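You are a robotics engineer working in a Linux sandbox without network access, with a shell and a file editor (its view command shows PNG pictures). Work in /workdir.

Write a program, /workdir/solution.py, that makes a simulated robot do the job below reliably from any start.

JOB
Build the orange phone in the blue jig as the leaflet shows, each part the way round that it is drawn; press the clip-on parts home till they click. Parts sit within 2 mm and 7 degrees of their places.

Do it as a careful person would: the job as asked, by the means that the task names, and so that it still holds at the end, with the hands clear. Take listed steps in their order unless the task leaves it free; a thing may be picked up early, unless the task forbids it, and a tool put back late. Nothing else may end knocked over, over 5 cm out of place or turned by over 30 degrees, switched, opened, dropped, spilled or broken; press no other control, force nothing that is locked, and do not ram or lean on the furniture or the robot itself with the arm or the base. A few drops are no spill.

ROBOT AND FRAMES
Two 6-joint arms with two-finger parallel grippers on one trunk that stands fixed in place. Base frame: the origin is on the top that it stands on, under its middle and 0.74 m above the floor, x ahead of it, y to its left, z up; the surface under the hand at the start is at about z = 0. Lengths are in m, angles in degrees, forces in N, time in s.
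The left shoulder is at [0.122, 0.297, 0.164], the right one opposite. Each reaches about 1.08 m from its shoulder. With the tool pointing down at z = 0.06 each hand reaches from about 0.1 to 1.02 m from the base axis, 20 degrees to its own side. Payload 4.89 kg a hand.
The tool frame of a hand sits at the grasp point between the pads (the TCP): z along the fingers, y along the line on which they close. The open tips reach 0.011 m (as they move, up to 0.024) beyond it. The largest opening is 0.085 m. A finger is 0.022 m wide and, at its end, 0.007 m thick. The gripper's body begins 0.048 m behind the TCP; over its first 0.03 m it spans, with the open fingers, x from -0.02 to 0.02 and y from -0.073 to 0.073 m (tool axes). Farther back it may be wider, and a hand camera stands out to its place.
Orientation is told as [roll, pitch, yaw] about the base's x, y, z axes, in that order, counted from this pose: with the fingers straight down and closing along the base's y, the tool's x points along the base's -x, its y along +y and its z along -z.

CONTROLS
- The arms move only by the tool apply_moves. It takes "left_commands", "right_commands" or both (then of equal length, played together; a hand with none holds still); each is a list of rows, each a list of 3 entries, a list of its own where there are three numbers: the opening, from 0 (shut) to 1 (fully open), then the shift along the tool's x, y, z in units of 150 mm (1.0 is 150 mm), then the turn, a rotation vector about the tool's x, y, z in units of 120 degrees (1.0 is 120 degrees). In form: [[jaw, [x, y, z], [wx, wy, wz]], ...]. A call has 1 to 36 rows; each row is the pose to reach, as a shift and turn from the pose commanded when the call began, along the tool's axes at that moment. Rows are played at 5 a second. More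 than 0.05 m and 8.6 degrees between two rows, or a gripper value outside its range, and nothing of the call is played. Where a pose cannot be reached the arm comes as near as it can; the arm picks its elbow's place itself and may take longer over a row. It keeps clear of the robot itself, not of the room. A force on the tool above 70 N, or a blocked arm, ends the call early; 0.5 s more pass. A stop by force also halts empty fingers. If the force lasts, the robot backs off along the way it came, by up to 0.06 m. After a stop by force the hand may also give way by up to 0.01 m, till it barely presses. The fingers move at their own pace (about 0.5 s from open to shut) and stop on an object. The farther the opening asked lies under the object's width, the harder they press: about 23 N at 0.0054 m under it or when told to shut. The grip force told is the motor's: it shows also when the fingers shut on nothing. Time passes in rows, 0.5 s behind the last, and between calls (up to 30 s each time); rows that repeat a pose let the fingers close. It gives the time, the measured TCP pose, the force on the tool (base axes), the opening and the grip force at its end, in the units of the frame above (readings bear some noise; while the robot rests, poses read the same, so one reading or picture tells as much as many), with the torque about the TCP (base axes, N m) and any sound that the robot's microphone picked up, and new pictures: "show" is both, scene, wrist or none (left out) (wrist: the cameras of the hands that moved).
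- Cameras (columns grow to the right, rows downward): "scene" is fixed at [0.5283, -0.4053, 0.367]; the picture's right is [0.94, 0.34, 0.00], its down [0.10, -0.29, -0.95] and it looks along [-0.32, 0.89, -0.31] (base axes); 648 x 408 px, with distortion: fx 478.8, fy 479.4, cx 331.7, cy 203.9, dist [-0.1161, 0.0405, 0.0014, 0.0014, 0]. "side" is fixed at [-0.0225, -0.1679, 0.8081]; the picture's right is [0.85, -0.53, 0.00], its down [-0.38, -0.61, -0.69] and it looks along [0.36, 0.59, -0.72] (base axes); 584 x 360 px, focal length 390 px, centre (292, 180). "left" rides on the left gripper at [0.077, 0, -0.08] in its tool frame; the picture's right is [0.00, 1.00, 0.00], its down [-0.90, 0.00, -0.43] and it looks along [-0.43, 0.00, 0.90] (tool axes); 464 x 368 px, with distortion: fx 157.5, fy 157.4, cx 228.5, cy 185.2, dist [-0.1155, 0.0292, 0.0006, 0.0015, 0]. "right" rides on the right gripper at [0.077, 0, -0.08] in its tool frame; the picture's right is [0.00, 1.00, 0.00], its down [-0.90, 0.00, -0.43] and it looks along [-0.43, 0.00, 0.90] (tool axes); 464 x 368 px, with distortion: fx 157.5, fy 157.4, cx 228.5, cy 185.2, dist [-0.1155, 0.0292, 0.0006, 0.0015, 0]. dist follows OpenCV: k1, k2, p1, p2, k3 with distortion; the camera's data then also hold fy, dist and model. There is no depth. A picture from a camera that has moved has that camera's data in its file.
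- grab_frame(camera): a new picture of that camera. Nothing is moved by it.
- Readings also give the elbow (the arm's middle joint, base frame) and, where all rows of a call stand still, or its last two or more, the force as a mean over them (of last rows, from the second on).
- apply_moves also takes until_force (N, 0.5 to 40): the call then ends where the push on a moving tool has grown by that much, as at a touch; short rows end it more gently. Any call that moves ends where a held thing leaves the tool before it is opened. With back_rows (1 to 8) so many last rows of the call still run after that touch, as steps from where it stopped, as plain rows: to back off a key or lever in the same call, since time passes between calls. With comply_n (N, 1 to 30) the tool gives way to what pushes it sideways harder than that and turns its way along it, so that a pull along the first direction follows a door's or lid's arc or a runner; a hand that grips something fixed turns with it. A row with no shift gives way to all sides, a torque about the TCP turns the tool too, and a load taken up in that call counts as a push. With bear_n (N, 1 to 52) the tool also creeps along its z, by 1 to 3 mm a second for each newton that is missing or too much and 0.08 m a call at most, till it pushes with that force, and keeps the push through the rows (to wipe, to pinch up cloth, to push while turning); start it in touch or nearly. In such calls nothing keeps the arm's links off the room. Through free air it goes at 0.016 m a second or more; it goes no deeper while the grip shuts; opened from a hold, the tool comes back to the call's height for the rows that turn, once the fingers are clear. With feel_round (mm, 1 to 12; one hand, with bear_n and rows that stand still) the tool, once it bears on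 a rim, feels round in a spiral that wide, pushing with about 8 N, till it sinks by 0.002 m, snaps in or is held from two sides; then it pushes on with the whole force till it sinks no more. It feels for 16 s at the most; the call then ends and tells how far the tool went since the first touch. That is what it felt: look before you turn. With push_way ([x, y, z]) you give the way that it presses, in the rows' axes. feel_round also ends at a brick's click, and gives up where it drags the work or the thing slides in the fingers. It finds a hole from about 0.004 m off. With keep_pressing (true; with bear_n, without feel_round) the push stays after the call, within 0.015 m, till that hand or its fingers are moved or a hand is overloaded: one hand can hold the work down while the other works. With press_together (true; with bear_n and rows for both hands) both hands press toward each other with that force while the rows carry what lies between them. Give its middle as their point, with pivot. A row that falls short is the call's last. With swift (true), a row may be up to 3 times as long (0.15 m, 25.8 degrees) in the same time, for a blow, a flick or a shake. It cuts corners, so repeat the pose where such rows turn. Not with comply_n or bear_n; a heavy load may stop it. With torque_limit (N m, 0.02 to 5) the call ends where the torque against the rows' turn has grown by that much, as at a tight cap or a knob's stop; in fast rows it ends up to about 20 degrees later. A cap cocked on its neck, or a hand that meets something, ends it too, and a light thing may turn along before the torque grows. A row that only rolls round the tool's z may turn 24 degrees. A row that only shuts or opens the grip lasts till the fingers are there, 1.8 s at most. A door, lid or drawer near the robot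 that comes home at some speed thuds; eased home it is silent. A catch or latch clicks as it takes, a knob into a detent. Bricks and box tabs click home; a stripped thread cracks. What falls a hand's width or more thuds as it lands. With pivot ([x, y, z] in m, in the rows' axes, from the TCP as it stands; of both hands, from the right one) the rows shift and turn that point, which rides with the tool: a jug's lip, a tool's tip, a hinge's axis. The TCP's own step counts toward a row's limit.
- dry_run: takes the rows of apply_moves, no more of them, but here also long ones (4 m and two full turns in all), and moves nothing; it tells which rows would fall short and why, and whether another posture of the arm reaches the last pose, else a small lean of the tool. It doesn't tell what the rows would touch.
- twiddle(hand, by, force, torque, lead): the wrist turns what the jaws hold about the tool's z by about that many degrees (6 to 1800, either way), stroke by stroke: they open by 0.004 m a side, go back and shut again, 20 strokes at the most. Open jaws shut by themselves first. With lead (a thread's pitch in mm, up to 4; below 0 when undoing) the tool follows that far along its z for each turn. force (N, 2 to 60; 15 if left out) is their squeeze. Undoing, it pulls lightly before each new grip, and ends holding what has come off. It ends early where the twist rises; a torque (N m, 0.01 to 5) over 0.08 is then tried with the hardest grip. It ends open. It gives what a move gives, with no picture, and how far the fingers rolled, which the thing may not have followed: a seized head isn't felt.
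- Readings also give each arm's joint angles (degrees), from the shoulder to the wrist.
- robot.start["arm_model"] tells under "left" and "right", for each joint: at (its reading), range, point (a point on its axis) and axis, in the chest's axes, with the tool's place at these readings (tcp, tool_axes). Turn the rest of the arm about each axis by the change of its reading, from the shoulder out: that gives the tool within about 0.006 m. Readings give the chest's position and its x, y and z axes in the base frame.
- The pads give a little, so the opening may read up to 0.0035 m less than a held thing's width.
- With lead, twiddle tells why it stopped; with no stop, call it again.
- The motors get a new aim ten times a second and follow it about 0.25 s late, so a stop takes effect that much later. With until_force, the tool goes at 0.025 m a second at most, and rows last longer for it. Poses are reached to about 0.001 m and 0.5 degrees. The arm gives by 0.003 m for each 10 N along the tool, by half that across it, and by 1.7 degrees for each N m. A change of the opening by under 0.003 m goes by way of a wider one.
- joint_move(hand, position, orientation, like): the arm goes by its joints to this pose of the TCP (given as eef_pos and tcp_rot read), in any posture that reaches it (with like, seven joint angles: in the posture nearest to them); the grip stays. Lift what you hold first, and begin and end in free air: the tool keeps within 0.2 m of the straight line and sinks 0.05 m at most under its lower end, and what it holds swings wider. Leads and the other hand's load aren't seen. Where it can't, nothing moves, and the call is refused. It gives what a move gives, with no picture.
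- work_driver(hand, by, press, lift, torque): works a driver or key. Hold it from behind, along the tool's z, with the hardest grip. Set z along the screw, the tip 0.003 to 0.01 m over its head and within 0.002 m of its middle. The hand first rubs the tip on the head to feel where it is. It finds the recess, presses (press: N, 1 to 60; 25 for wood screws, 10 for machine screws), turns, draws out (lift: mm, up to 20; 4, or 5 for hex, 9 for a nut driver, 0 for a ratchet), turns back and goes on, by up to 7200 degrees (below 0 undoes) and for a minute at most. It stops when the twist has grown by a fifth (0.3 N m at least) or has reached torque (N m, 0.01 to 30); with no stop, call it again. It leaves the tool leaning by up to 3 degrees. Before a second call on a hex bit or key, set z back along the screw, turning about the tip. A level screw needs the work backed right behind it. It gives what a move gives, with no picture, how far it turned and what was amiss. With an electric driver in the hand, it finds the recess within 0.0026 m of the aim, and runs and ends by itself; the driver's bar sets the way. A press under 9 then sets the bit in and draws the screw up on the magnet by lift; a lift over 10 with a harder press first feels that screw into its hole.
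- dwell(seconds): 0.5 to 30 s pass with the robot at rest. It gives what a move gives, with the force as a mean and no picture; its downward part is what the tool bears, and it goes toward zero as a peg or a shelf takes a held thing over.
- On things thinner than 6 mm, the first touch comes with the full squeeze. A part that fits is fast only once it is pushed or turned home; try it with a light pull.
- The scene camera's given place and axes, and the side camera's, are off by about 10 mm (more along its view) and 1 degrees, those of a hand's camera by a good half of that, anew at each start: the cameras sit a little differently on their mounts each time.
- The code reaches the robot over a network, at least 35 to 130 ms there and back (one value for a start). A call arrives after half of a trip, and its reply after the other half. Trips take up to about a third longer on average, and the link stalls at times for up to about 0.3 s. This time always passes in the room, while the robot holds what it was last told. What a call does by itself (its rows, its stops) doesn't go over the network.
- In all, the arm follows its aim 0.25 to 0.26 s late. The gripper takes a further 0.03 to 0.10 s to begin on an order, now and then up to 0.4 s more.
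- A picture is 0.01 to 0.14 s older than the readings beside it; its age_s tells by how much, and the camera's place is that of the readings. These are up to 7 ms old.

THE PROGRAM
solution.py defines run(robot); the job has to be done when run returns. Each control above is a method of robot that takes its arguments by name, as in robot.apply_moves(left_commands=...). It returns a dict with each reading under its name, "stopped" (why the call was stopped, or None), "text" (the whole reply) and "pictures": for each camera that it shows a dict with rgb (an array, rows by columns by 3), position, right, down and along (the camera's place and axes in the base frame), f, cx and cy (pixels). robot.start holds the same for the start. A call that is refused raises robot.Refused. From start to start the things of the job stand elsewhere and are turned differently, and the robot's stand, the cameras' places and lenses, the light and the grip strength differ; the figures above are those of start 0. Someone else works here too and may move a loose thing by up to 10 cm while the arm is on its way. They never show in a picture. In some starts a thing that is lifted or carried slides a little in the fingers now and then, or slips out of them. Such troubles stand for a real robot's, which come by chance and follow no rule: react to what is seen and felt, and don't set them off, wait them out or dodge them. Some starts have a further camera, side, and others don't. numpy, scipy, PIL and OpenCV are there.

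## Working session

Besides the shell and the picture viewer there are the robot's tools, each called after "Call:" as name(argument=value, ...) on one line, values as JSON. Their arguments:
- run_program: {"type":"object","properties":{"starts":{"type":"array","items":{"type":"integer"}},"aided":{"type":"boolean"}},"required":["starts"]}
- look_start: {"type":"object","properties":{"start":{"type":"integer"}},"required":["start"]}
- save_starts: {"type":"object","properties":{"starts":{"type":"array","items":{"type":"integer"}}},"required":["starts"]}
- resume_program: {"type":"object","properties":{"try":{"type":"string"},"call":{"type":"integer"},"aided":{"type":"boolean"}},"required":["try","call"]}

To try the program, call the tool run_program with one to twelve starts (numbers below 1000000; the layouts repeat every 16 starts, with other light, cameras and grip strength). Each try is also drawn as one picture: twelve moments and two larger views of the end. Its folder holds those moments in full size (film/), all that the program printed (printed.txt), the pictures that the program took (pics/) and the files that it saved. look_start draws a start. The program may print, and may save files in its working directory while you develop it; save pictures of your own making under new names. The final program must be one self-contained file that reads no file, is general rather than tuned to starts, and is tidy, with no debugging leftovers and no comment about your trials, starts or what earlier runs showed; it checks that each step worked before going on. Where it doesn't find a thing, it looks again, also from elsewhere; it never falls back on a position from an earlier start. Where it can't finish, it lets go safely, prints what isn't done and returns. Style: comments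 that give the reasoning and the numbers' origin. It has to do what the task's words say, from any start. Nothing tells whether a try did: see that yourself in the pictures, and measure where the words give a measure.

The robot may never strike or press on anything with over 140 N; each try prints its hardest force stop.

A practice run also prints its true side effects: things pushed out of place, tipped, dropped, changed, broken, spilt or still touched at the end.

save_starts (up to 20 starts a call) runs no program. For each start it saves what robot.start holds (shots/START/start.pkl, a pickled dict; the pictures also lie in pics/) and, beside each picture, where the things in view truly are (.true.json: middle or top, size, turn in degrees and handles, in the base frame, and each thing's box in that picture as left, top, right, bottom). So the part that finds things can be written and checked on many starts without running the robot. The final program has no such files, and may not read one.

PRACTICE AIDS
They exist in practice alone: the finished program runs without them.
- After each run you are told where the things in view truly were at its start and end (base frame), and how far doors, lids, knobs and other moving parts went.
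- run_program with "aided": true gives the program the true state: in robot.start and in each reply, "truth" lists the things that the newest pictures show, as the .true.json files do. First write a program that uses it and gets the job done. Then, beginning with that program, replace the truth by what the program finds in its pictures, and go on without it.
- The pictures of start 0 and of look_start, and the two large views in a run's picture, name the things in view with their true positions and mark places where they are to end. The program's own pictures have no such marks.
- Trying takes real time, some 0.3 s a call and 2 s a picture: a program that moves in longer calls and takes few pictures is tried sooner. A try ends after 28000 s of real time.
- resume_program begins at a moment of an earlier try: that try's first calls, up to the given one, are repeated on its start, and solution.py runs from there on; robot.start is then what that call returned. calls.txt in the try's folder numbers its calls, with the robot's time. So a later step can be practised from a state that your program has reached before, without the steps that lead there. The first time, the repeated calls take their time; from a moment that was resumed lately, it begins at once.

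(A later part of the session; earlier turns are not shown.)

```bash
cd /workdir; cut -c1-200 runs/052_start120/log.txt | head -60; echo; cut -c1-170 runs/051_start126/log.txt | head -40
```

```text
      T lies [336. -86.  27.] yaw 82.0 tilt 180 z [0.025, 0.029] asked [336. -85.] jig [21.  7.] call 859
  right seen [1: [335.5 -85.3  24.4] 0 tilt 0.0 0.31 0.50]
  hover [-0.35  0.66  0.  ] expl 0.25
  grip s1 c90 l48>-32 feel False play 4.0 tips 1.1 up 0.0 short 0.0 cost -6.3 ferry True right: w -5.0 f 0.0 [-0.33  0.03  0.48]
  fingerprint reader: the fingers stand 6.7 mm apart instead of 11.7
      T lies [335. -82.  27.] yaw 85.0 tilt 180 z [0.025, 0.029] asked [336. -85.] jig [17.  6.] call 875
  right seen [1: [334.5 -82.3  24.4] 0 tilt 0.0 0.31 0.50]
  hover [-0.1   0.39  0.  ] expl 0.20
  grip s1 c0 l48>-32 feel False play 4.0 tips 1.1 up 0.0 short 0.0 cost -6.2 ferry True right: w -4.1 f 0.1 [-0.18  0.12 -0.01]
  fingerprint reader: the fingers stand 7.6 mm apart instead of 11.7
      T lies [339. -82.  27.] yaw 96.0 tilt 180 z [0.025, 0.029] asked [336. -85.] jig [17. 10.] call 891
  right seen [1: [338.1 -82.5  24.4] 0 tilt 0.0 0.31 0.50]
  hover [-0.69  0.14  0.  ] expl 0.20
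  grip s1 c90 l48>-32 feel False play 4.0 tips 1.1 up 0.0 short 0.0 cost -4.5 ferry True right: w -1.5 f 7.9 [-0.08 -0.09  0.48]
  fingerprint reader: the fingers stand 10.2 mm apart instead of 11.7
      T lies [338. -83.  27.] yaw 95.0 tilt 180 z [0.025, 0.029] asked [336. -85.] jig [18.  9.] call 909
  right seen [1: [338.  -82.9  24.4] 0 tilt 0.0 0.31 0.50]
  hover [ 0.8 -0.9  0. ] expl 0.19
  grip s1 c270 l48>-32 feel False play 4.0 tips 1.1 up 0.0 short 0.0 cost -4.4 ferry True right: w -4.1 f 0.0 [ 0.04 -0.1  -0.11]
  fingerprint reader: the fingers stand 7.6 mm apart instead of 11.7
      T lies [337. -86.  27.] yaw 85.0 tilt 180 z [0.025, 0.029] asked [336. -85.] jig [21.  8.] call 925
  right seen
  the fingerprint reader is not to be found
== fingerprint reader: call 1011 t 1783 cpu 56
Traceback (most recent call last):
  File "solution.py", line 2425, in run
    while finder.wanted and (hand := Fitter(finder).fit_in()): finder.tick_off(hand)
                                     ~~~~~~~~~~~~~~~~~~~~~^^
  File "solution.py", line 2412, in _fit_in2
    if self.part.name == DROP['last']: raise Trouble('enough')
                                       ^^^^^^^^^^^^^^^^^^^^^^^
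<run_path>.Trouble: enough


      T lies [331. 425.  13.] yaw -59.0 tilt 25 z [-0.004, 0.03] asked [331. 425.] jig [-90.   1.] call 691
  left seen [0: [330.9 425.5  10.6] 121 tilt 4.3 0.47 0.57]
      T lies [331. 425.  13.] yaw -59.0 tilt 25 z [-0.004, 0.03] asked [331. 426.] jig [-90.   1.] call 696
  right seen [0: [331.7 423.7  11.6] 121 tilt 25.1 0.50 0.63]
  hover [0.71 0.41 0.  ] expl 0.56
  grip s0 c90 l0>0 feel True play 1.5 tips 0.0 up -1.6 short 3.3 cost 9.7 ferry True right: w 0.4 f 12.8 [-0.78 -1.35  8.48]
  lift [0.04 0.21 0.06]
  in hand [ 2.9  0.  -0. ] expl 0.30 w 0.4 f 12.9
      T in hand [-1.4 -0.1 14.2] yaw 0 tilt 25
  down [ 0.25 -0.21 -0.03] [-0.22 -0.42  1.17] []
      T lies [451. 114.   1.] yaw -45.0 tilt 0 z [0.0, 0.003] asked [450. 114.] jig [221. 120.] call 720
  left seen [0: [449.8 114.7  -0.7] 135 tilt 0.0 0.79 0.85]
  hover [-0.07  0.27  0.  ] expl 0.72
  grip s0 c23.5 l0>0 feel True play 4.0 tips 0.0 up -3.8 short 1.7 cost 1.1 ferry False left: w 0.1 f 12.4 [-1.19  1.08 13.94]
  lift [-0.2   0.04 -0.2 ]
  in hand [-0.    0.63  0.  ] expl 0.48 w 0.1 f 11.7
      T in hand [1.  0.6 2.4] yaw -0 tilt 0
  in hand [-0.    0.85  0.  ] expl 0.27 w 0.1 f 11.4
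      T in hand [0.6 1.  2.1] yaw -0 tilt 0
  down [ 0.18 -0.06  2.12] [-0.31  0.23  1.47] []
  placed [0.05 0.45] -0.2 expl 0.78; phone [ 0.08 -0.06] 0.05 []
      T placed [-0.7  0.5 -1.6] yaw 0 tilt 0
  press 4N: 0.37 [1]
  press 9N: 0.17 [1]
  press 4N: 0.27 [1]
  press 10N: -0.03 [1]
== link strip: call 755 t 1218 cpu 7
Traceback (most recent call last):
  File "solution.py", line 2425, in run
    while finder.wanted and (hand := Fitter(finder).fit_in()): finder.tick_off(hand)
                                     ~~~~~~~~~~~~~~~~~~~~~^^
  File "solution.py", line 2412, in _fit_in2
    if self.part.name == DROP['last']: raise Trouble('enough')
                                       ^^^^^^^^^^^^^^^^^^^^^^^
<run_path>.Trouble: enough
```

```bash
cd /workdir && ls && cat build.sh && diff -r v/src_ctx14 src
```

```text
__pycache__
ba0.py
base.py
build.sh
dev.py
devwrap.py
e_dry.py
e_grip.py
e_main.py
e_mech.py
e_roll.py
e_survey.py
e_thin.py
exp.py
fake.py
geo.py
jigs.pkl
leaf.py
leaf2.py
lib.py
models0.py
ortho0.py
pics
pos9.pkl
runs
shapefit.py
shots
solution.py
src
start0
truth_util.py
v
x_drop.py
x_res.py
#!/bin/bash
# build.sh [extra files]: solution.py = src + extras;  build.sh final: src without the lines that end in #D
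cd /workdir
if [ "$1" = final ]; then cat src/[0-9]*.py | grep -v '#D$' > solution.py; else cat src/[0-9]*.py "$@" > solution.py; fi
python3 -m py_compile solution.py
diff -r v/src_ctx14/35_parts.py src/35_parts.py
134c134,135
<          clips=True, handles=[(0, 0, 0, 75.8, 23.5), *[(31.75 * s, 10.6 * s, 0, 9, 90) for s in BOTH]], skew=23.5),
---
>          handles=[(0, 0, 0, 75.8, 23.5), *[(x * s, 10.6 * s, 0, 9, 90) for x in (31.75, 39) for s in BOTH]],
>          clips=True, skew=23.5),
diff -r v/src_ctx14/60_grips.py src/60_grips.py
119c119,121
<         # A finger that meets a neighbour only with its outer edge can wedge in beside it and lift the board
---
>         # The main board lies loose, and a leaned finger's corner can catch in its pockets and bring it up.
>         grip.cost += 14 * bool(grip.lean and part.place.p[2] == BOARD * MM)
>         # A finger that meets a neighbour only with its outer edge can wedge in beside it and lift the work
diff -r v/src_ctx14/70_find.py src/70_find.py
17c17
<     @property
---
>     @cached_property
299c299
<         found = []
---
>         found, scores = [], []
301a302
>                 scores.append(score)
305a307,309
>         # The battery's lettering round a plain part spoils the fit, but not the search, which goes more by hue.
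>         for seen in found if self.on_jig(point) and len(scores) == 2 and min(scores) > 0.5 else []:
>             seen.agreed, seen.merit = max(seen.agreed, DOUBTFUL + 0.01), max(seen.merit, 0.5)
diff -r v/src_ctx14/80_work.py src/80_work.py
43c43
<     lean: the hand's lean when it lets go. blind: the part is only hoped to stick up as far as this pose.
---
>     lean: the hand's lean when it lets go. blind: the part is only hoped to be where this pose has it.
109a110,117
>     def low_end(self, hand, stance, pose):
>         """Plans for a part that leans too steeply for its usual grips: an upright hand takes it by its low end."""
>         foot = max(hand.bench, pose(stance.shape.points)[:, 2].min()) + 1.5 * MM       # good to about that much
>         plans = self.takings(hand, stance, Frame([*pose.p[:2], foot], turn_z(pose.yaw)))
>         for plan in plans:
>             plan.blind = True
>         return [plan for plan in plans if pose(plan.grip.tips)[:, 2].mean() < foot + 0.004]
> 
127c135
<             for plan in self.takings(hand, seen.stance, pose):
---
>             for plan in self.takings(hand, seen.stance, pose) or self.low_end(hand, seen.stance, pose):
```

```bash
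cd /workdir && cat src/80_work.py
```

```text
# ----------------------------------------------------------------------------------------------
# Choosing how to take a part
# ----------------------------------------------------------------------------------------------
UNDER_PEDESTAL = 0.005      # a pedestal is 7 mm high, so the tips may reach this far below a part on it
FERRY = 4.0                 # the cost of setting a part down on the way, to take it anew
# A tumbled part is righted by leaning the hand over with it. At these leans the camera, on one side, and
# the cable's plug, on the other, still pass over the trays.
STEEPEST = (-32, 48)


def alikes(pose, part, seat):
    """The poses that look the same as this one. The first is turned least from the seat, as it was laid out."""
    poses = [pose @ Frame(R=turn_z(turn)) for turn in range(0, 360, part.symmetry or 30)]
    return sorted(poses, key=lambda alike: abs(wrap(alike.yaw - seat.yaw)))


def cluttered(view, plan):
    """The share of the ground under an open finger that is taken up, for the finger that is worse off."""
    tips = plan.pose(plan.grip.tips)[:, 2].min() - plan.hand.bench
    on_bench = tips < (TRAY_TOP / 2 if plan.grip.by_feel else TRAY_TOP + SKIM / 2)
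    spots = [plan.tool([0, side * (plan.grip.width / 2 + PLAY + 0.004), fingertip(plan.grip.width)]) for side in BOTH]
    return max(taken_up(view, Frame(spot, turn_z(plan.tool.yaw)), (13, 5), 2 * MM, on_bench) for spot in spots)


def awkwardness(hand, tools, opening):
    """For each tool frame the cost of working there; infinite where the arm cannot come, or not from above."""
    gaps = np.minimum(hand.room_for(tools, opening), hand.room_for([tool.shifted(0.04 * UP) for tool in tools], opening))
    stretch = np.linalg.norm([tool.p[:2] - SHOULDER[:2] * [1, SIDE[hand.side]] for tool in tools], axis=1)
    # Leaned over, the hand has to keep its camera and its plug over the trays, and higher over the phone.
    ends = np.array([tool([CAMERA_ON_TOOL, PLUG_ON_TOOL]) for tool in tools])
    over_phone = np.all(np.abs(hand.phone.inverse()(ends)[..., :2]) < [0.1, 0.06], -1)
    fits = (gaps > 2 * MM) & np.all(ends[..., 2] > 0.044 + 0.016 * over_phone, -1) & [tool.tilt < 49 for tool in tools]
    # Within the last 0.014 m the robot's own model of its body may be stricter than this one.
    tight = 40 * np.maximum(0, 0.02 - gaps) + 250 * np.maximum(0, 0.014 - gaps) + 2 * (gaps < 0.005)
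    return np.where(fits, tight + 4 * np.maximum(0, stretch - 0.7), np.inf)


class Plan:
    """A hand takes a part that lies so with this grip, and brings it to its seat or, as a ferry, aside.

    lean: the hand's lean when it lets go. blind: the part is only hoped to be where this pose has it.
    """

    def __init__(self, cost, hand, stance, pose, grip, play, blind):
        self.cost, self.hand, self.stance, self.pose, self.grip, self.play = cost, hand, stance, pose, grip, play
        self.tool, self.ferry, self.lean, self.blind = pose @ grip.tool, False, grip.lean, blind

    def as_ferry(self, cost, lean):
        plan = copy(self)
        plan.cost, plan.ferry, plan.lean = self.cost + self.grip.weakness + cost, True, lean
        return plan

    def rolled(self, lean):
        """How the part is turned, in its own axes, when the hand leans over to this lean."""
        return self.grip.tool.R @ turn_by([0, lean - self.grip.lean, 0]) @ self.grip.tool.R.T

    def righting(self):
        """The ferry that turns a tumbled part farthest toward face up and lets it fall least."""
        def askew(lean):
            return np.degrees(np.arccos(np.clip(self.rolled(lean)[2] @ self.stance.shape.face, -1, 1)))

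        lean = min(STEEPEST, key=askew)
        gain, upward = askew(self.lean) - askew(lean), self.rolled(lean)[2]
        fall = max(0, np.min(self.stance.shape.points @ upward) - np.min(self.grip.tips @ upward))
        # It tips over from 30 degrees on if it stands on a side, from 75 if it lies face down. With less
        # it is only brought to where the hand has more room.
        if gain < 0.42 * askew(self.lean):
            return self.as_ferry(2 * FERRY, self.lean)
        return self.as_ferry(0.3 * fall / MM - 0.08 * gain, lean)


class Planner:
    """Finds the next part and the best way to take it; what was tried before is tried last."""

    def __init__(self, finder):
        self.finder, self.part = finder, finder.wanted[0]
        self.hands = [hand for hand in finder.rig.hands.values() if hand.phone]
        self.grips = {self.part: seating_grips(self.part, finder.built)}
        self.last_seen, self.view, self.tried = None, None, []
        self.facing = np.zeros(3)       # where the part's face pointed when it was last let go

    def takings(self, hand, stance, pose):
        """Plans with the best grips of each kind for which the fingers have room where the part lies."""
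        if stance not in self.grips:
            self.grips[stance] = all_grips(stance, (0, 22, -22, *STEEPEST))
        in_phone, floor = hand.phone.inverse() @ pose, pose(stance.shape.points)[:, 2].min()
        by_jig = self.finder.on_jig(pose.p, stance.shape.reach + 0.015)
        raised = floor - hand.bench > (TRAY_TOP + PEDESTAL_TOP) / 2
        # Under a thin part there may be room down to the bench; on the jig the relief tells.
        floor = max(floor - UNDER_PEDESTAL, hand.bench + SKIM) if stance.thin or self.finder.on_jig(pose.p) else floor + SKIM
        kinds = {}
        for grip in self.grips[stance]:
            # Pressing on a part that stands on its pedestal would tip it off.
            if (raised and not self.tried) if grip.by_feel else pose(grip.tips)[:, 2].min() < floor - 0.1 * MM:
                continue
            for play in (PLAY, RELEASE)[:1 + by_jig]:
                lack = grip.lack(self.finder.relief, in_phone, play) if by_jig else 0.0
                # What lies against a wall or another part is often tilted, and stands higher than it seems.
                blind = lack > grip.spare
                cost = (2 * FERRY + 0.5 * lack / MM if blind else 2 * lack / MM) + (play < PLAY)
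                if not (blind and (grip.lean or grip.by_feel)):
                    plan = Plan(cost, hand, stance, pose.shifted(blind * lack * UP), grip, play, blind)
                    kinds.setdefault(grip.kind, []).append(plan)
        for_seat = [min(plans, key=lambda plan: plan.cost + plan.grip.cost) for plans in kinds.values()]
        for_ferry = [min(plans, key=lambda plan: plan.cost + plan.grip.weakness) for plans in kinds.values()]
        return list(dict.fromkeys(for_seat + for_ferry))

    def low_end(self, hand, stance, pose):
        """Plans for a part that leans too steeply for its usual grips: an upright hand takes it by its low end."""
        foot = max(hand.bench, pose(stance.shape.points)[:, 2].min()) + 1.5 * MM       # good to about that much
        plans = self.takings(hand, stance, Frame([*pose.p[:2], foot], turn_z(pose.yaw)))
        for plan in plans:
            plan.blind = True
        return [plan for plan in plans if pose(plan.grip.tips)[:, 2].mean() < foot + 0.004]

    def drawbacks(self, plan, view):
        """The cost of the way there, of things seen under the fingers and of repeating an earlier try."""
        hand, tool = plan.hand, plan.tool
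        cost = 0.3 * np.linalg.norm(tool.p - hand.tool.p) + abs(wrap(tool.yaw - hand.tool.yaw)) / 900
        # The fingers of a handle grip may stand on the part itself.
        if view and not self.finder.on_jig(tool.p):
            cost += (2 if plan.grip.by_feel else 8) * cluttered(view, plan)
        for earlier in self.tried:
            if np.linalg.norm(earlier.tool.p - tool.p) < 0.04:
                cost += 2 * (tool.R[:, 1] @ earlier.tool.R[:, 1]) ** 4
                cost += 2 * (earlier.hand is hand and tool.R[:, 0] @ earlier.tool.R[:, 0] > 0.9)
        return cost

    def plans(self, hand, seen):
        """All the ways in which this hand can take the part as it is seen."""
        seat, cheapest, takings, found = hand.phone @ self.part.place, self.grips[self.part][0], [], []
        for index, pose in enumerate(alikes(seen.pose, seen.stance, seat)):
            for plan in self.takings(hand, seen.stance, pose) or self.low_end(hand, seen.stance, pose):
                plan.cost += 0.5 * bool(index)
                takings.append(plan)
        ferry = cheapest.cost - cheapest.weakness + FERRY * (1 + sum(plan.ferry for plan in self.tried))
        # What is not clearly seen to lie face up after a fall gets a better look on the bare bench first.
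        unsure = self.finder.astray and not self.part.thin and seen.agreed < SURE
        for width in {plan.grip.width for plan in takings}:
            batch = [plan for plan in takings if plan.grip.width == width]
            tools = [plan.tool for plan in batch] + [seat @ plan.grip.tool for plan in batch]
            for plan, here, at_seat in zip(batch, *awkwardness(hand, tools, width + 2 * PLAY).reshape(2, -1)):
                if here == np.inf:
                    continue
                plan.cost += here + self.drawbacks(plan, seen.view)
                if seen.stance is not self.part:
                    found.append(plan.righting())
                    continue
                found.append(plan.as_ferry(ferry, plan.lean))
                plan.cost += plan.grip.cost + at_seat + 5 * FERRY * unsure
                found += [plan] * bool(at_seat < np.inf and not plan.blind)
        return found

    def prospect(self, pose):
        """What it would cost to bring the part straight to its seat from this pose."""
        plans = [plan for hand in self.hands for plan in self.plans(hand, Sighting(self.part, pose))]
        return min((plan.cost for plan in plans if not plan.ferry), default=99)

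    def best(self, plans):
        """The cheapest of these plans for which the other arm can get out of the way."""
        for plan in sorted(plans, key=lambda plan: plan.cost)[:40]:
            hand, ends = plan.hand, [plan.tool] + [plan.hand.phone @ self.part.place @ plan.grip.tool] * (not plan.ferry)
            hull = hand_hull(plan.grip.width + 2 * plan.play)
            if all(hand.other.parks(posture(hand.side, [end, end.shifted(0.05 * UP)], hull)[0]) for end in ends):
                return plan
        return None

    def choose_at(self, point, yaw):
        """The plan for the part near this point, or None if it is not there.

        The hand that takes it has to measure it itself; which hand is best may change with what is seen.
        """
        hands, seen = list(self.hands), {}
        latest = Sighting(self.part, Frame([*point[:2], 0.03 if self.finder.on_jig(point) else PEDESTAL_TOP], turn_z(yaw)))
        while hands:
            plans = [plan for hand in hands for plan in self.plans(hand, seen.get(hand, latest))]
            for plan in plans:
                plan.cost += 0.7 * (plan.hand not in seen)
            plan = self.best(plans)
            if plan and plan.hand in seen:
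                return plan
            if seen and not plan:
                break
            hand = plan.hand if plan else max(hands, key=lambda hand: SIDE[hand.side] * point[1])
            try:
                latest = seen[hand] = self.finder.inspect(hand, self.part, point)
            except Trouble as trouble:
                print(f"  {trouble}")
                hands.remove(hand)
                continue
            if not latest:
                return None
            # On a side it looks the same either way round, but it cannot have turned about by itself.
            if (latest.pose.R @ latest.stance.shape.face)[:2] @ self.facing[:2] < -0.5:
                latest.pose = latest.pose @ Frame(R=turn_z(180))
            self.last_seen, self.view, point = latest.lead, latest.view, latest.lead[0]
        if seen:
            raise Trouble("no hand can take it from where it lies")
        return None

    def choose(self):
        for point, yaw in self.finder.whereabouts(self.part, self.last_seen):
            plan = self.choose_at(point, yaw)
            if plan:
                return plan
        return None


# ----------------------------------------------------------------------------------------------
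# Building the phone
# ----------------------------------------------------------------------------------------------
SQUEEZE = 0.005         # the opening asked for lies this far under the part's width, which gives about 20 N
DRAG = 0.03             # the tips slide on a part that they drag, so it follows for about a third of this
ATTEMPTS = 14           # righting a part that fell face down takes about four


def holds(hand, grip):
    """A held part keeps the pads within about 1 mm of its width."""
    return -1.5 * MM < hand.opening - grip.width < 1.8 * MM


def confirm(hand, grip):
    if not holds(hand, grip):
        raise Trouble(f"the fingers stand {hand.opening / MM:.1f} mm apart instead of {grip.width / MM:.1f}")


class Fitter:
    """Brings the next part from wherever it is to its place in the phone."""

    def __init__(self, finder):
        self.rig, self.finder, self.part, self.planner = finder.rig, finder, finder.wanted[0], Planner(finder)
        self.held = None        # the part's pose in the tool's axes while it is carried
        self.doubted = None     # a pose that the last look before the grip did not confirm
        self.touched = False    # whether this attempt has come near enough to shift the part
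        self.judged = False     # whether it has been checked in its seat since it was last taken
        self.misses, self.dragged = 0, []       # grips in a row that did not get it; the ways it was dragged
        self.heard = 0          # how many clicks came before this attempt

    @property
    def clicked(self):
        """Whether a clip has snapped in during this attempt, and none has popped out since."""
        return self.rig.clicks[self.heard:][-1:] == [CLICKS["snap"]]

    def sight(self, plan):
        """A last look from just above the part, since someone may have moved it meanwhile."""
        now = Sighting(plan.stance, *fit([plan.hand.look()], plan.stance.shape, plan.pose, "xy", SOFTS[1:]))
        print(f"  hover {(plan.pose.inverse() @ now.pose).p / MM} expl {now.agreed:.2f}")  #D
        # From here steel can look just like the tray, so a place that was measured twice is believed.
        twice = self.doubted and np.linalg.norm(self.doubted.p - plan.pose.p) < 0.002
        if not twice and (now.agreed < 0.1 or np.linalg.norm(now.pose.p - plan.pose.p) > 0.003):
            self.doubted = plan.pose
            self.planner.tried.remove(plan)
            raise Trouble("it does not show where it was seen")

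    def reach_down(self, plan):
        """Lets the open fingers down beside the part; returns how much higher than expected it lies."""
        hand, out = plan.hand, plan.pose.R[:, 2]
        if plan.grip.by_feel:
            # A handle is 1.8 to 3 mm high, so the tips are pressed on the ground round it.
< truncated lines 262-322 >
... hand.tool.yaw)) / 900
            options.append((cost + sum(way @ earlier > 0.8 for earlier in self.dragged), tool, way))
        _, tool, way = min(options, key=lambda option: option[0])
        self.dragged.append(way)
        hand.jaw, self.misses = 0.0, 0
        hand.travel(tool.shifted(0.018 * UP), [tool])
        hand.lower(tool.shifted(0.005 * UP))
        hand.bear(2, 22)
        print(f"  drag {way} {(hand.tool.p - tool.p) / MM} {hand.force}")  #D
        if hand.tool.p[2] > tool.p[2] + 2.5 * MM:
            raise Trouble("the fingers land on something higher")
        start = hand.aim
        hand.rows([start.shifted(step * way) for step in np.linspace(0, DRAG, 13)], bear_n=2)
        print(f"  dragged {(hand.tool.p - tool.p) / MM} {hand.force}")  #D
        hand.rise(0.02)

    def check_hold(self, plan):
        """Makes sure that the part is still between the pads and has not slid along them."""
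        hand = plan.hand
        view = hand.look()
        confirm(hand, plan.grip)
        expected = view.tool @ self.held
        pose, (compared,) = fit([view], plan.stance.shape, expected, "yx"[round(plan.grip.closing / 90) % 2], SOFTS[1:])
        slid = np.linalg.norm(pose.p - expected.p)
        print(f"  in hand {(expected.inverse() @ pose).p / MM} expl {compared.explained:.2f} w {(hand.opening - plan.grip.width) / MM:.1f} f {hand.reading('gripper_force')}")  #D
        # This one slanted view, half hidden by the fingers, is good to about 2 mm. A ferry can do with more.
        if compared.explained > 0.4 and slid > 2.5 * MM and not plan.ferry:
            self.held = view.tool.inverse() @ pose
            raise Trouble(f"it has slid by {slid / MM:.1f} mm in the fingers")

    def set_down(self, plan, goal, hover, seating=False):
        """Lets the held part down onto what is under the goal pose, from this height on by feel, and lets go."""
        hand, tool = plan.hand, goal @ self.held.inverse()
        hand.travel(tool.shifted((hover + 0.012) * UP), [tool])
        if seating:
            self.check_hold(plan)
            hand.settle(hand.lower(tool.shifted(hover * UP)), (0.3, 0.3, 0.8))
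        else:
            hand.settle(hand.lower(tool.shifted(hover * UP), UP, hover), (0.8, 0.8, 1.2))
        confirm(hand, plan.grip)
        hand.bear(2, int(1.5 * hover / MM) + 5)     # at 2 N it creeps 0.7 mm a row
        if hand.force[2] < 0.8:
            hand.bear(2, 5)
        print(f"  down {(hand.tool @ self.held).p / MM - goal.p / MM} {hand.force} {self.rig.clicks[self.heard:]}")  #D
        self.let_go(plan, RELEASE if seating else PLAY)
        self.finder.astray = False
        hand.rise(hover + 0.012)

    def let_go(self, plan, play):
        pose = plan.hand.tool @ self.held
        self.planner.last_seen, self.planner.facing = Sighting(plan.stance, pose).lead, pose.R @ plan.stance.shape.face
        self.held, plan.hand.load = None, []
        plan.hand.set_jaw(plan.grip.width + 2 * play)

    def aside(self, plan):
        """A pose in which the part can be set down and taken again, turned to suit the next grip."""
        hand, shape, rolled = plan.hand, plan.stance.shape, Frame()
        if plan.grip.below_foot and self.finder.stands(hand, plan):
            # The tips would meet the bench first, so it goes back where it was. Turned by 20 degrees, it
            # still overhangs its pedestal where the pads take it.
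            choices = [[plan.pose @ Frame(R=turn_z(turn)) for turn in ((20, -20) if plan.ferry else (0,))]]
        else:
            rolled = Frame(R=plan.rolled(np.clip(plan.lean, *STEEPEST)))
            lowest = rolled(np.vstack([shape.points, plan.grip.tips]))[:, 2].min()
            choices = ([Frame(spot - lowest * UP, turn_z(hand.phone.yaw + turn)) for turn in range(0, 360, 45)]
                       for spot in self.finder.bare_spots(hand, shape.reach + 0.025))
        for rests in choices:
            tools = [rest @ rolled @ plan.grip.tool for rest in rests]
            costs = awkwardness(hand, tools, plan.grip.width + 2 * PLAY)
            for index, (rest, tool) in enumerate(zip(rests, tools)):
                costs[index] += abs(wrap(tool.yaw - plan.tool.yaw)) / 900
                if plan.stance is self.part and costs[index] < np.inf:
                    costs[index] += self.planner.prospect(rest)
            if costs.min() < np.inf:
                return rests[costs.argmin()] @ rolled
        raise Trouble("there is no spot to set it down on")

    def check_seat(self, hand, pushes=4):
        """Sees whether the part lies in its place; returns where the phone shows."""
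        part = self.part
        view = self.rig.look_at(hand.phone(part.place([0, 0, part.shape.level])), CLOSE + 0.3 * part.shape.reach, hands=[hand])
        if not view:
            return hand.phone
        phone, _ = fit([view], assembly(self.finder.built + [part]), hand.phone, "xyZ", SOFTS[1:])
        phone = phone if np.linalg.norm(phone.p - hand.phone.p) < 2 * MM else hand.phone
        seat = phone @ part.place
        pose, (compared,) = fit([view], part.shape, seat, "xy" + "Z" * bool(part.symmetry), SOFTS[1:])
        off = seat.inverse() @ pose
        print(f"  placed {off.p[:2] / MM} {off.yaw:.1f} expl {compared.explained:.2f}; phone {(hand.phone.inverse() @ phone).p[:2] / MM} {(hand.phone.inverse() @ phone).yaw:.2f} {self.rig.clicks[self.heard:]}")  #D
        # One view tells a small part's turn to some degrees only, and dark parts hardly show against the
        # phone. The touch that follows tells more surely; this look keeps it from crushing a stray part.
        if compared.explained > 0.35 and not self.clicked:
            if part.shape is LINK_STRIP and pushes and self.straighten(hand, off):
                return self.check_seat(hand, pushes - 1)
            if np.linalg.norm(off.p) > 2 * MM or abs(off.yaw) > 10:
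                raise Trouble(f"it lies {np.linalg.norm(off.p) / MM:.1f} mm and {abs(off.yaw):.0f} degrees off its place")
        return phone

    def straighten(self, hand, off):
        """Pushes a plug of the link strip that lies too far out back over its socket; returns whether one did.

        Nothing guides the strip as it drops into place, and from 1.4 mm out a plug is under a bracket's leg.
        """
        out, side = max(((off(plug) - plug)[1] * np.sign(plug[1]), np.sign(plug[1])) for plug in self.part.presses)
        if not 1.3 * MM < out < 0.012:
            return False
        # The fingers' narrow faces push the plug's side, 15.1 mm from the strip's middle line. They pass
        # beside the battery and just over the loudspeaker.
        way, run = -side * hand.phone.R[:, 1], out + 0.003
        start = np.array([32.5 * MM * side, (15.1 * MM + FINGER_HALF_WIDTH + run) * side, 0.8 * MM])
        tool = self.come_over(hand, [(0, self.part.place @ nip_frame(start, closing, 0, 0.0)) for closing in (0, 180)])
        tool = hand.lower(tool)
        hand.settle(tool, (0.5, 0.8, 0.3))
        hand.rows([hand.aim.shifted(step * way) for step in np.linspace(0, run, 5)[1:]])
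        print(f"  pushed {side} {out / MM:.1f}: {(hand.tool.p - tool.p - run * way) / MM} {hand.force}")  #D
        hand.rise(0.02, unit(UP - 0.3 * way))
        return True

    def come_over(self, hand, options):
        """Brings the shut fingertips to 5 mm over the best of these press tools, and returns that one."""
        costs, tools = zip(*[(cost, hand.phone @ tool) for cost, tool in options])
        costs += awkwardness(hand, tools, 0.0) + [abs(wrap(tool.yaw - hand.tool.yaw)) / 300 for tool in tools]
        hand.jaw = 0.0
        for tool in [tools[index] for index in np.argsort(costs)[:4] if costs[index] < np.inf]:
            try:
                hand.travel(tool.shifted(0.018 * UP), [tool])
                hand.settle(hand.lower(tool.shifted(0.005 * UP)), (0.8, 0.8, 1.2))
                return tool
            except Trouble as trouble:
                print(f"  pressing another way: {trouble}")
                hand.rise(0.015)
        raise Trouble("the fingers cannot get over it")

    def press(self, hand):
        """Feels the part's height with the shut fingertips, and presses it till it is home."""
        part = self.part
        for spot in part.presses:
            tool = self.come_over(hand, press_tools(part, spot, self.finder.relief))
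            hand.bear(2, 13)
            # The clips take 5 to 16 N. What is still high at 10 N stands on something, and is not forced.
            for force, highest in ((5, 3.5 * MM), (10, MM), (18, MM), (26, MM)):
                hand.bear(force, 4)
                proud = (hand.tool.p - tool.p)[2]
                print(f"  press {hand.force[2]:.0f}N: {proud / MM:.2f} {self.rig.clicks[self.heard:]}")  #D
                home = self.clicked and force >= 10 if part.clips else proud < MM
                if home or not -2 * MM < proud < highest:
                    break
            hand.rise(0.02)
            # The walls of the pockets are 2 mm high, and the arm reads heights to about 0.5 mm.
            if not self.clicked and not -1.4 * MM < proud < MM:
                raise Trouble(f"its top feels {proud / MM:+.1f} mm off its height")
        clicked, due = self.clicked, sum(each.clips for each in [*self.finder.built, part])
        self.press_others(hand, due)
        if part.clips and not clicked and sum(self.rig.clicks) < due:
            raise Trouble("it does not click")

    def press_others(self, hand, due):
        """After a clip has popped out, presses the parts that still lie open till so many clips are in."""
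        relief = Relief([*self.finder.built, self.part])
        for part, spot in [(part, spot) for part in self.finder.built[::-1] if part.clips for spot in part.presses]:
            open_above = relief.under(part.place(spot), 2 * MM).max() < part.place(spot)[2] + 1.5 * MM
            if open_above and CLICKS["pop"] in self.rig.clicks and sum(self.rig.clicks) < due:
                self.come_over(hand, press_tools(part, spot, relief))
                for force, rows in ((2, 13), (8, 4), (16, 4)):
                    hand.bear(force, rows)
                print(f"  pressed {part.name} again {hand.force} {self.rig.clicks[self.heard:]}")  #D
                hand.rise(0.02)

    def recover(self, plan):
        """After a trouble: what is still held is set down where it can be taken again, and the hand comes up."""
        hand = plan.hand
        if self.touched:
            self.finder.astray = self.finder.upset = True
        try:
            if self.held:
                hand.hold(2)        # empty fingers need this long to shut
                confirm(hand, plan.grip)
                self.set_down(plan, self.aside(plan), 0.006)
        except Trouble as trouble:
            print(f"  {trouble}")
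            if self.held:
                hand.hold(2)
                for _ in range(4):      # what is still held goes down onto whatever lies under it
                    if plan.grip.width - hand.opening < 1.5 * MM and hand.force[2] < 0.8:
                        hand.bear(2, 36)
                self.let_go(plan, RELEASE)
        if hand.jaw < hand.opening - MM:
            hand.set_jaw(hand.opening + 2 * RELEASE)
        if hand.tool.p[2] < TRAVEL_HEIGHT - 0.01:
            hand.rise(0.03)

    def attempt(self, plan):
        """One go at the part. Returns whether it is home."""
        hand, part = plan.hand, self.part
        seat, self.heard, self.touched = hand.phone @ part.place, len(self.rig.clicks), False
        in_phone = covers(FRAME, hand.phone.p, hand.phone.yaw, plan.pose.p)
        if self.misses > 1 and not in_phone and not self.finder.stands(hand, plan):
            self.drag(plan)
            return False
        off = offset(alikes(plan.pose, plan.stance, seat)[0], seat)
        off *= [1, 1, 0.5, 0, 0, part.shape.reach * bool(part.symmetry)]
        if plan.stance is not part or np.linalg.norm(off) > 1.5 * MM or self.judged:      # else it fell into its seat
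            self.planner.tried.append(plan)
            goal = self.aside(plan) if plan.ferry else seat
            self.judged = False
            self.pick(plan)
            if plan.ferry:
                self.set_down(plan, goal, 0.006)
                return False
            self.set_down(plan, seat, max(part.shape.height + MM, plan.grip.short + 3 * MM), seating=True)
        self.judged = self.touched = True
        phone = self.check_seat(hand)
        self.press(hand)
        # The frame has 0.5 mm of play in the jig, and one view measures it to about 0.3 mm.
        change = offset(phone, hand.phone) * (0.4 if self.finder.built else 1)
        for each in self.planner.hands:
            each.phone = nudged(each.phone, change)
        return True

    def fit_in(self):
        """Brings the part home, trying again from wherever it then is. Returns the hand that did it, or None."""
        for _ in range(ATTEMPTS):
            plan = None
            try:
                plan = self.planner.choose()
                if not plan:
                    print(f"  the {self.part.name} is not to be found")
                    break
                if self.attempt(plan):
                    return plan.hand
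            except Trouble as trouble:
                print(f"  {self.part.name}: {trouble}")
                if plan:
                    self.recover(plan)
                    if self.part.clips and self.clicked:    # it is fast, and must not be pulled at
                        return plan.hand
        return None


def withdraw(rig):
    """Lets go of anything still held, and takes both hands up and away from the work."""
    for hand in rig.hands.values():
        try:
            if hand.jaw < hand.opening - MM:
                hand.set_jaw(hand.opening + 2 * RELEASE)
            if hand.tool.p[2] < TRAVEL_HEIGHT:
                hand.rise(0.03)
            for height in (0.25, 0.18):
                goal = hand.tool.shifted((height - hand.tool.p[2]) * UP)
                path = hand.tool.p[2] < height - 0.03 and hand.path_to(goal)
                if path:
                    hand.follow(path)
        except Trouble as trouble:
            print(f"  {trouble}")


def run(robot):
    rig = Rig(robot)
    finder = Finder(rig)
    try:
        finder.start()
        # Later parts would cover a missing one, so the work ends at the first that does not go in.
        while finder.wanted and (hand := Fitter(finder).fit_in()):
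            finder.tick_off(hand)
            print(f"{finder.built[-1].name}: in place" + ", clicked home" * finder.built[-1].clips)
    except Trouble as trouble:
        print(f"stopping: {trouble}")
    withdraw(rig)
    undone = [part.name for part in finder.wanted]
    undone += ["a clip that has popped out"] * (sum(rig.clicks) < sum(part.clips for part in finder.built))
    print("Not done: " + ", ".join(undone) if undone else "The phone is built.")
```

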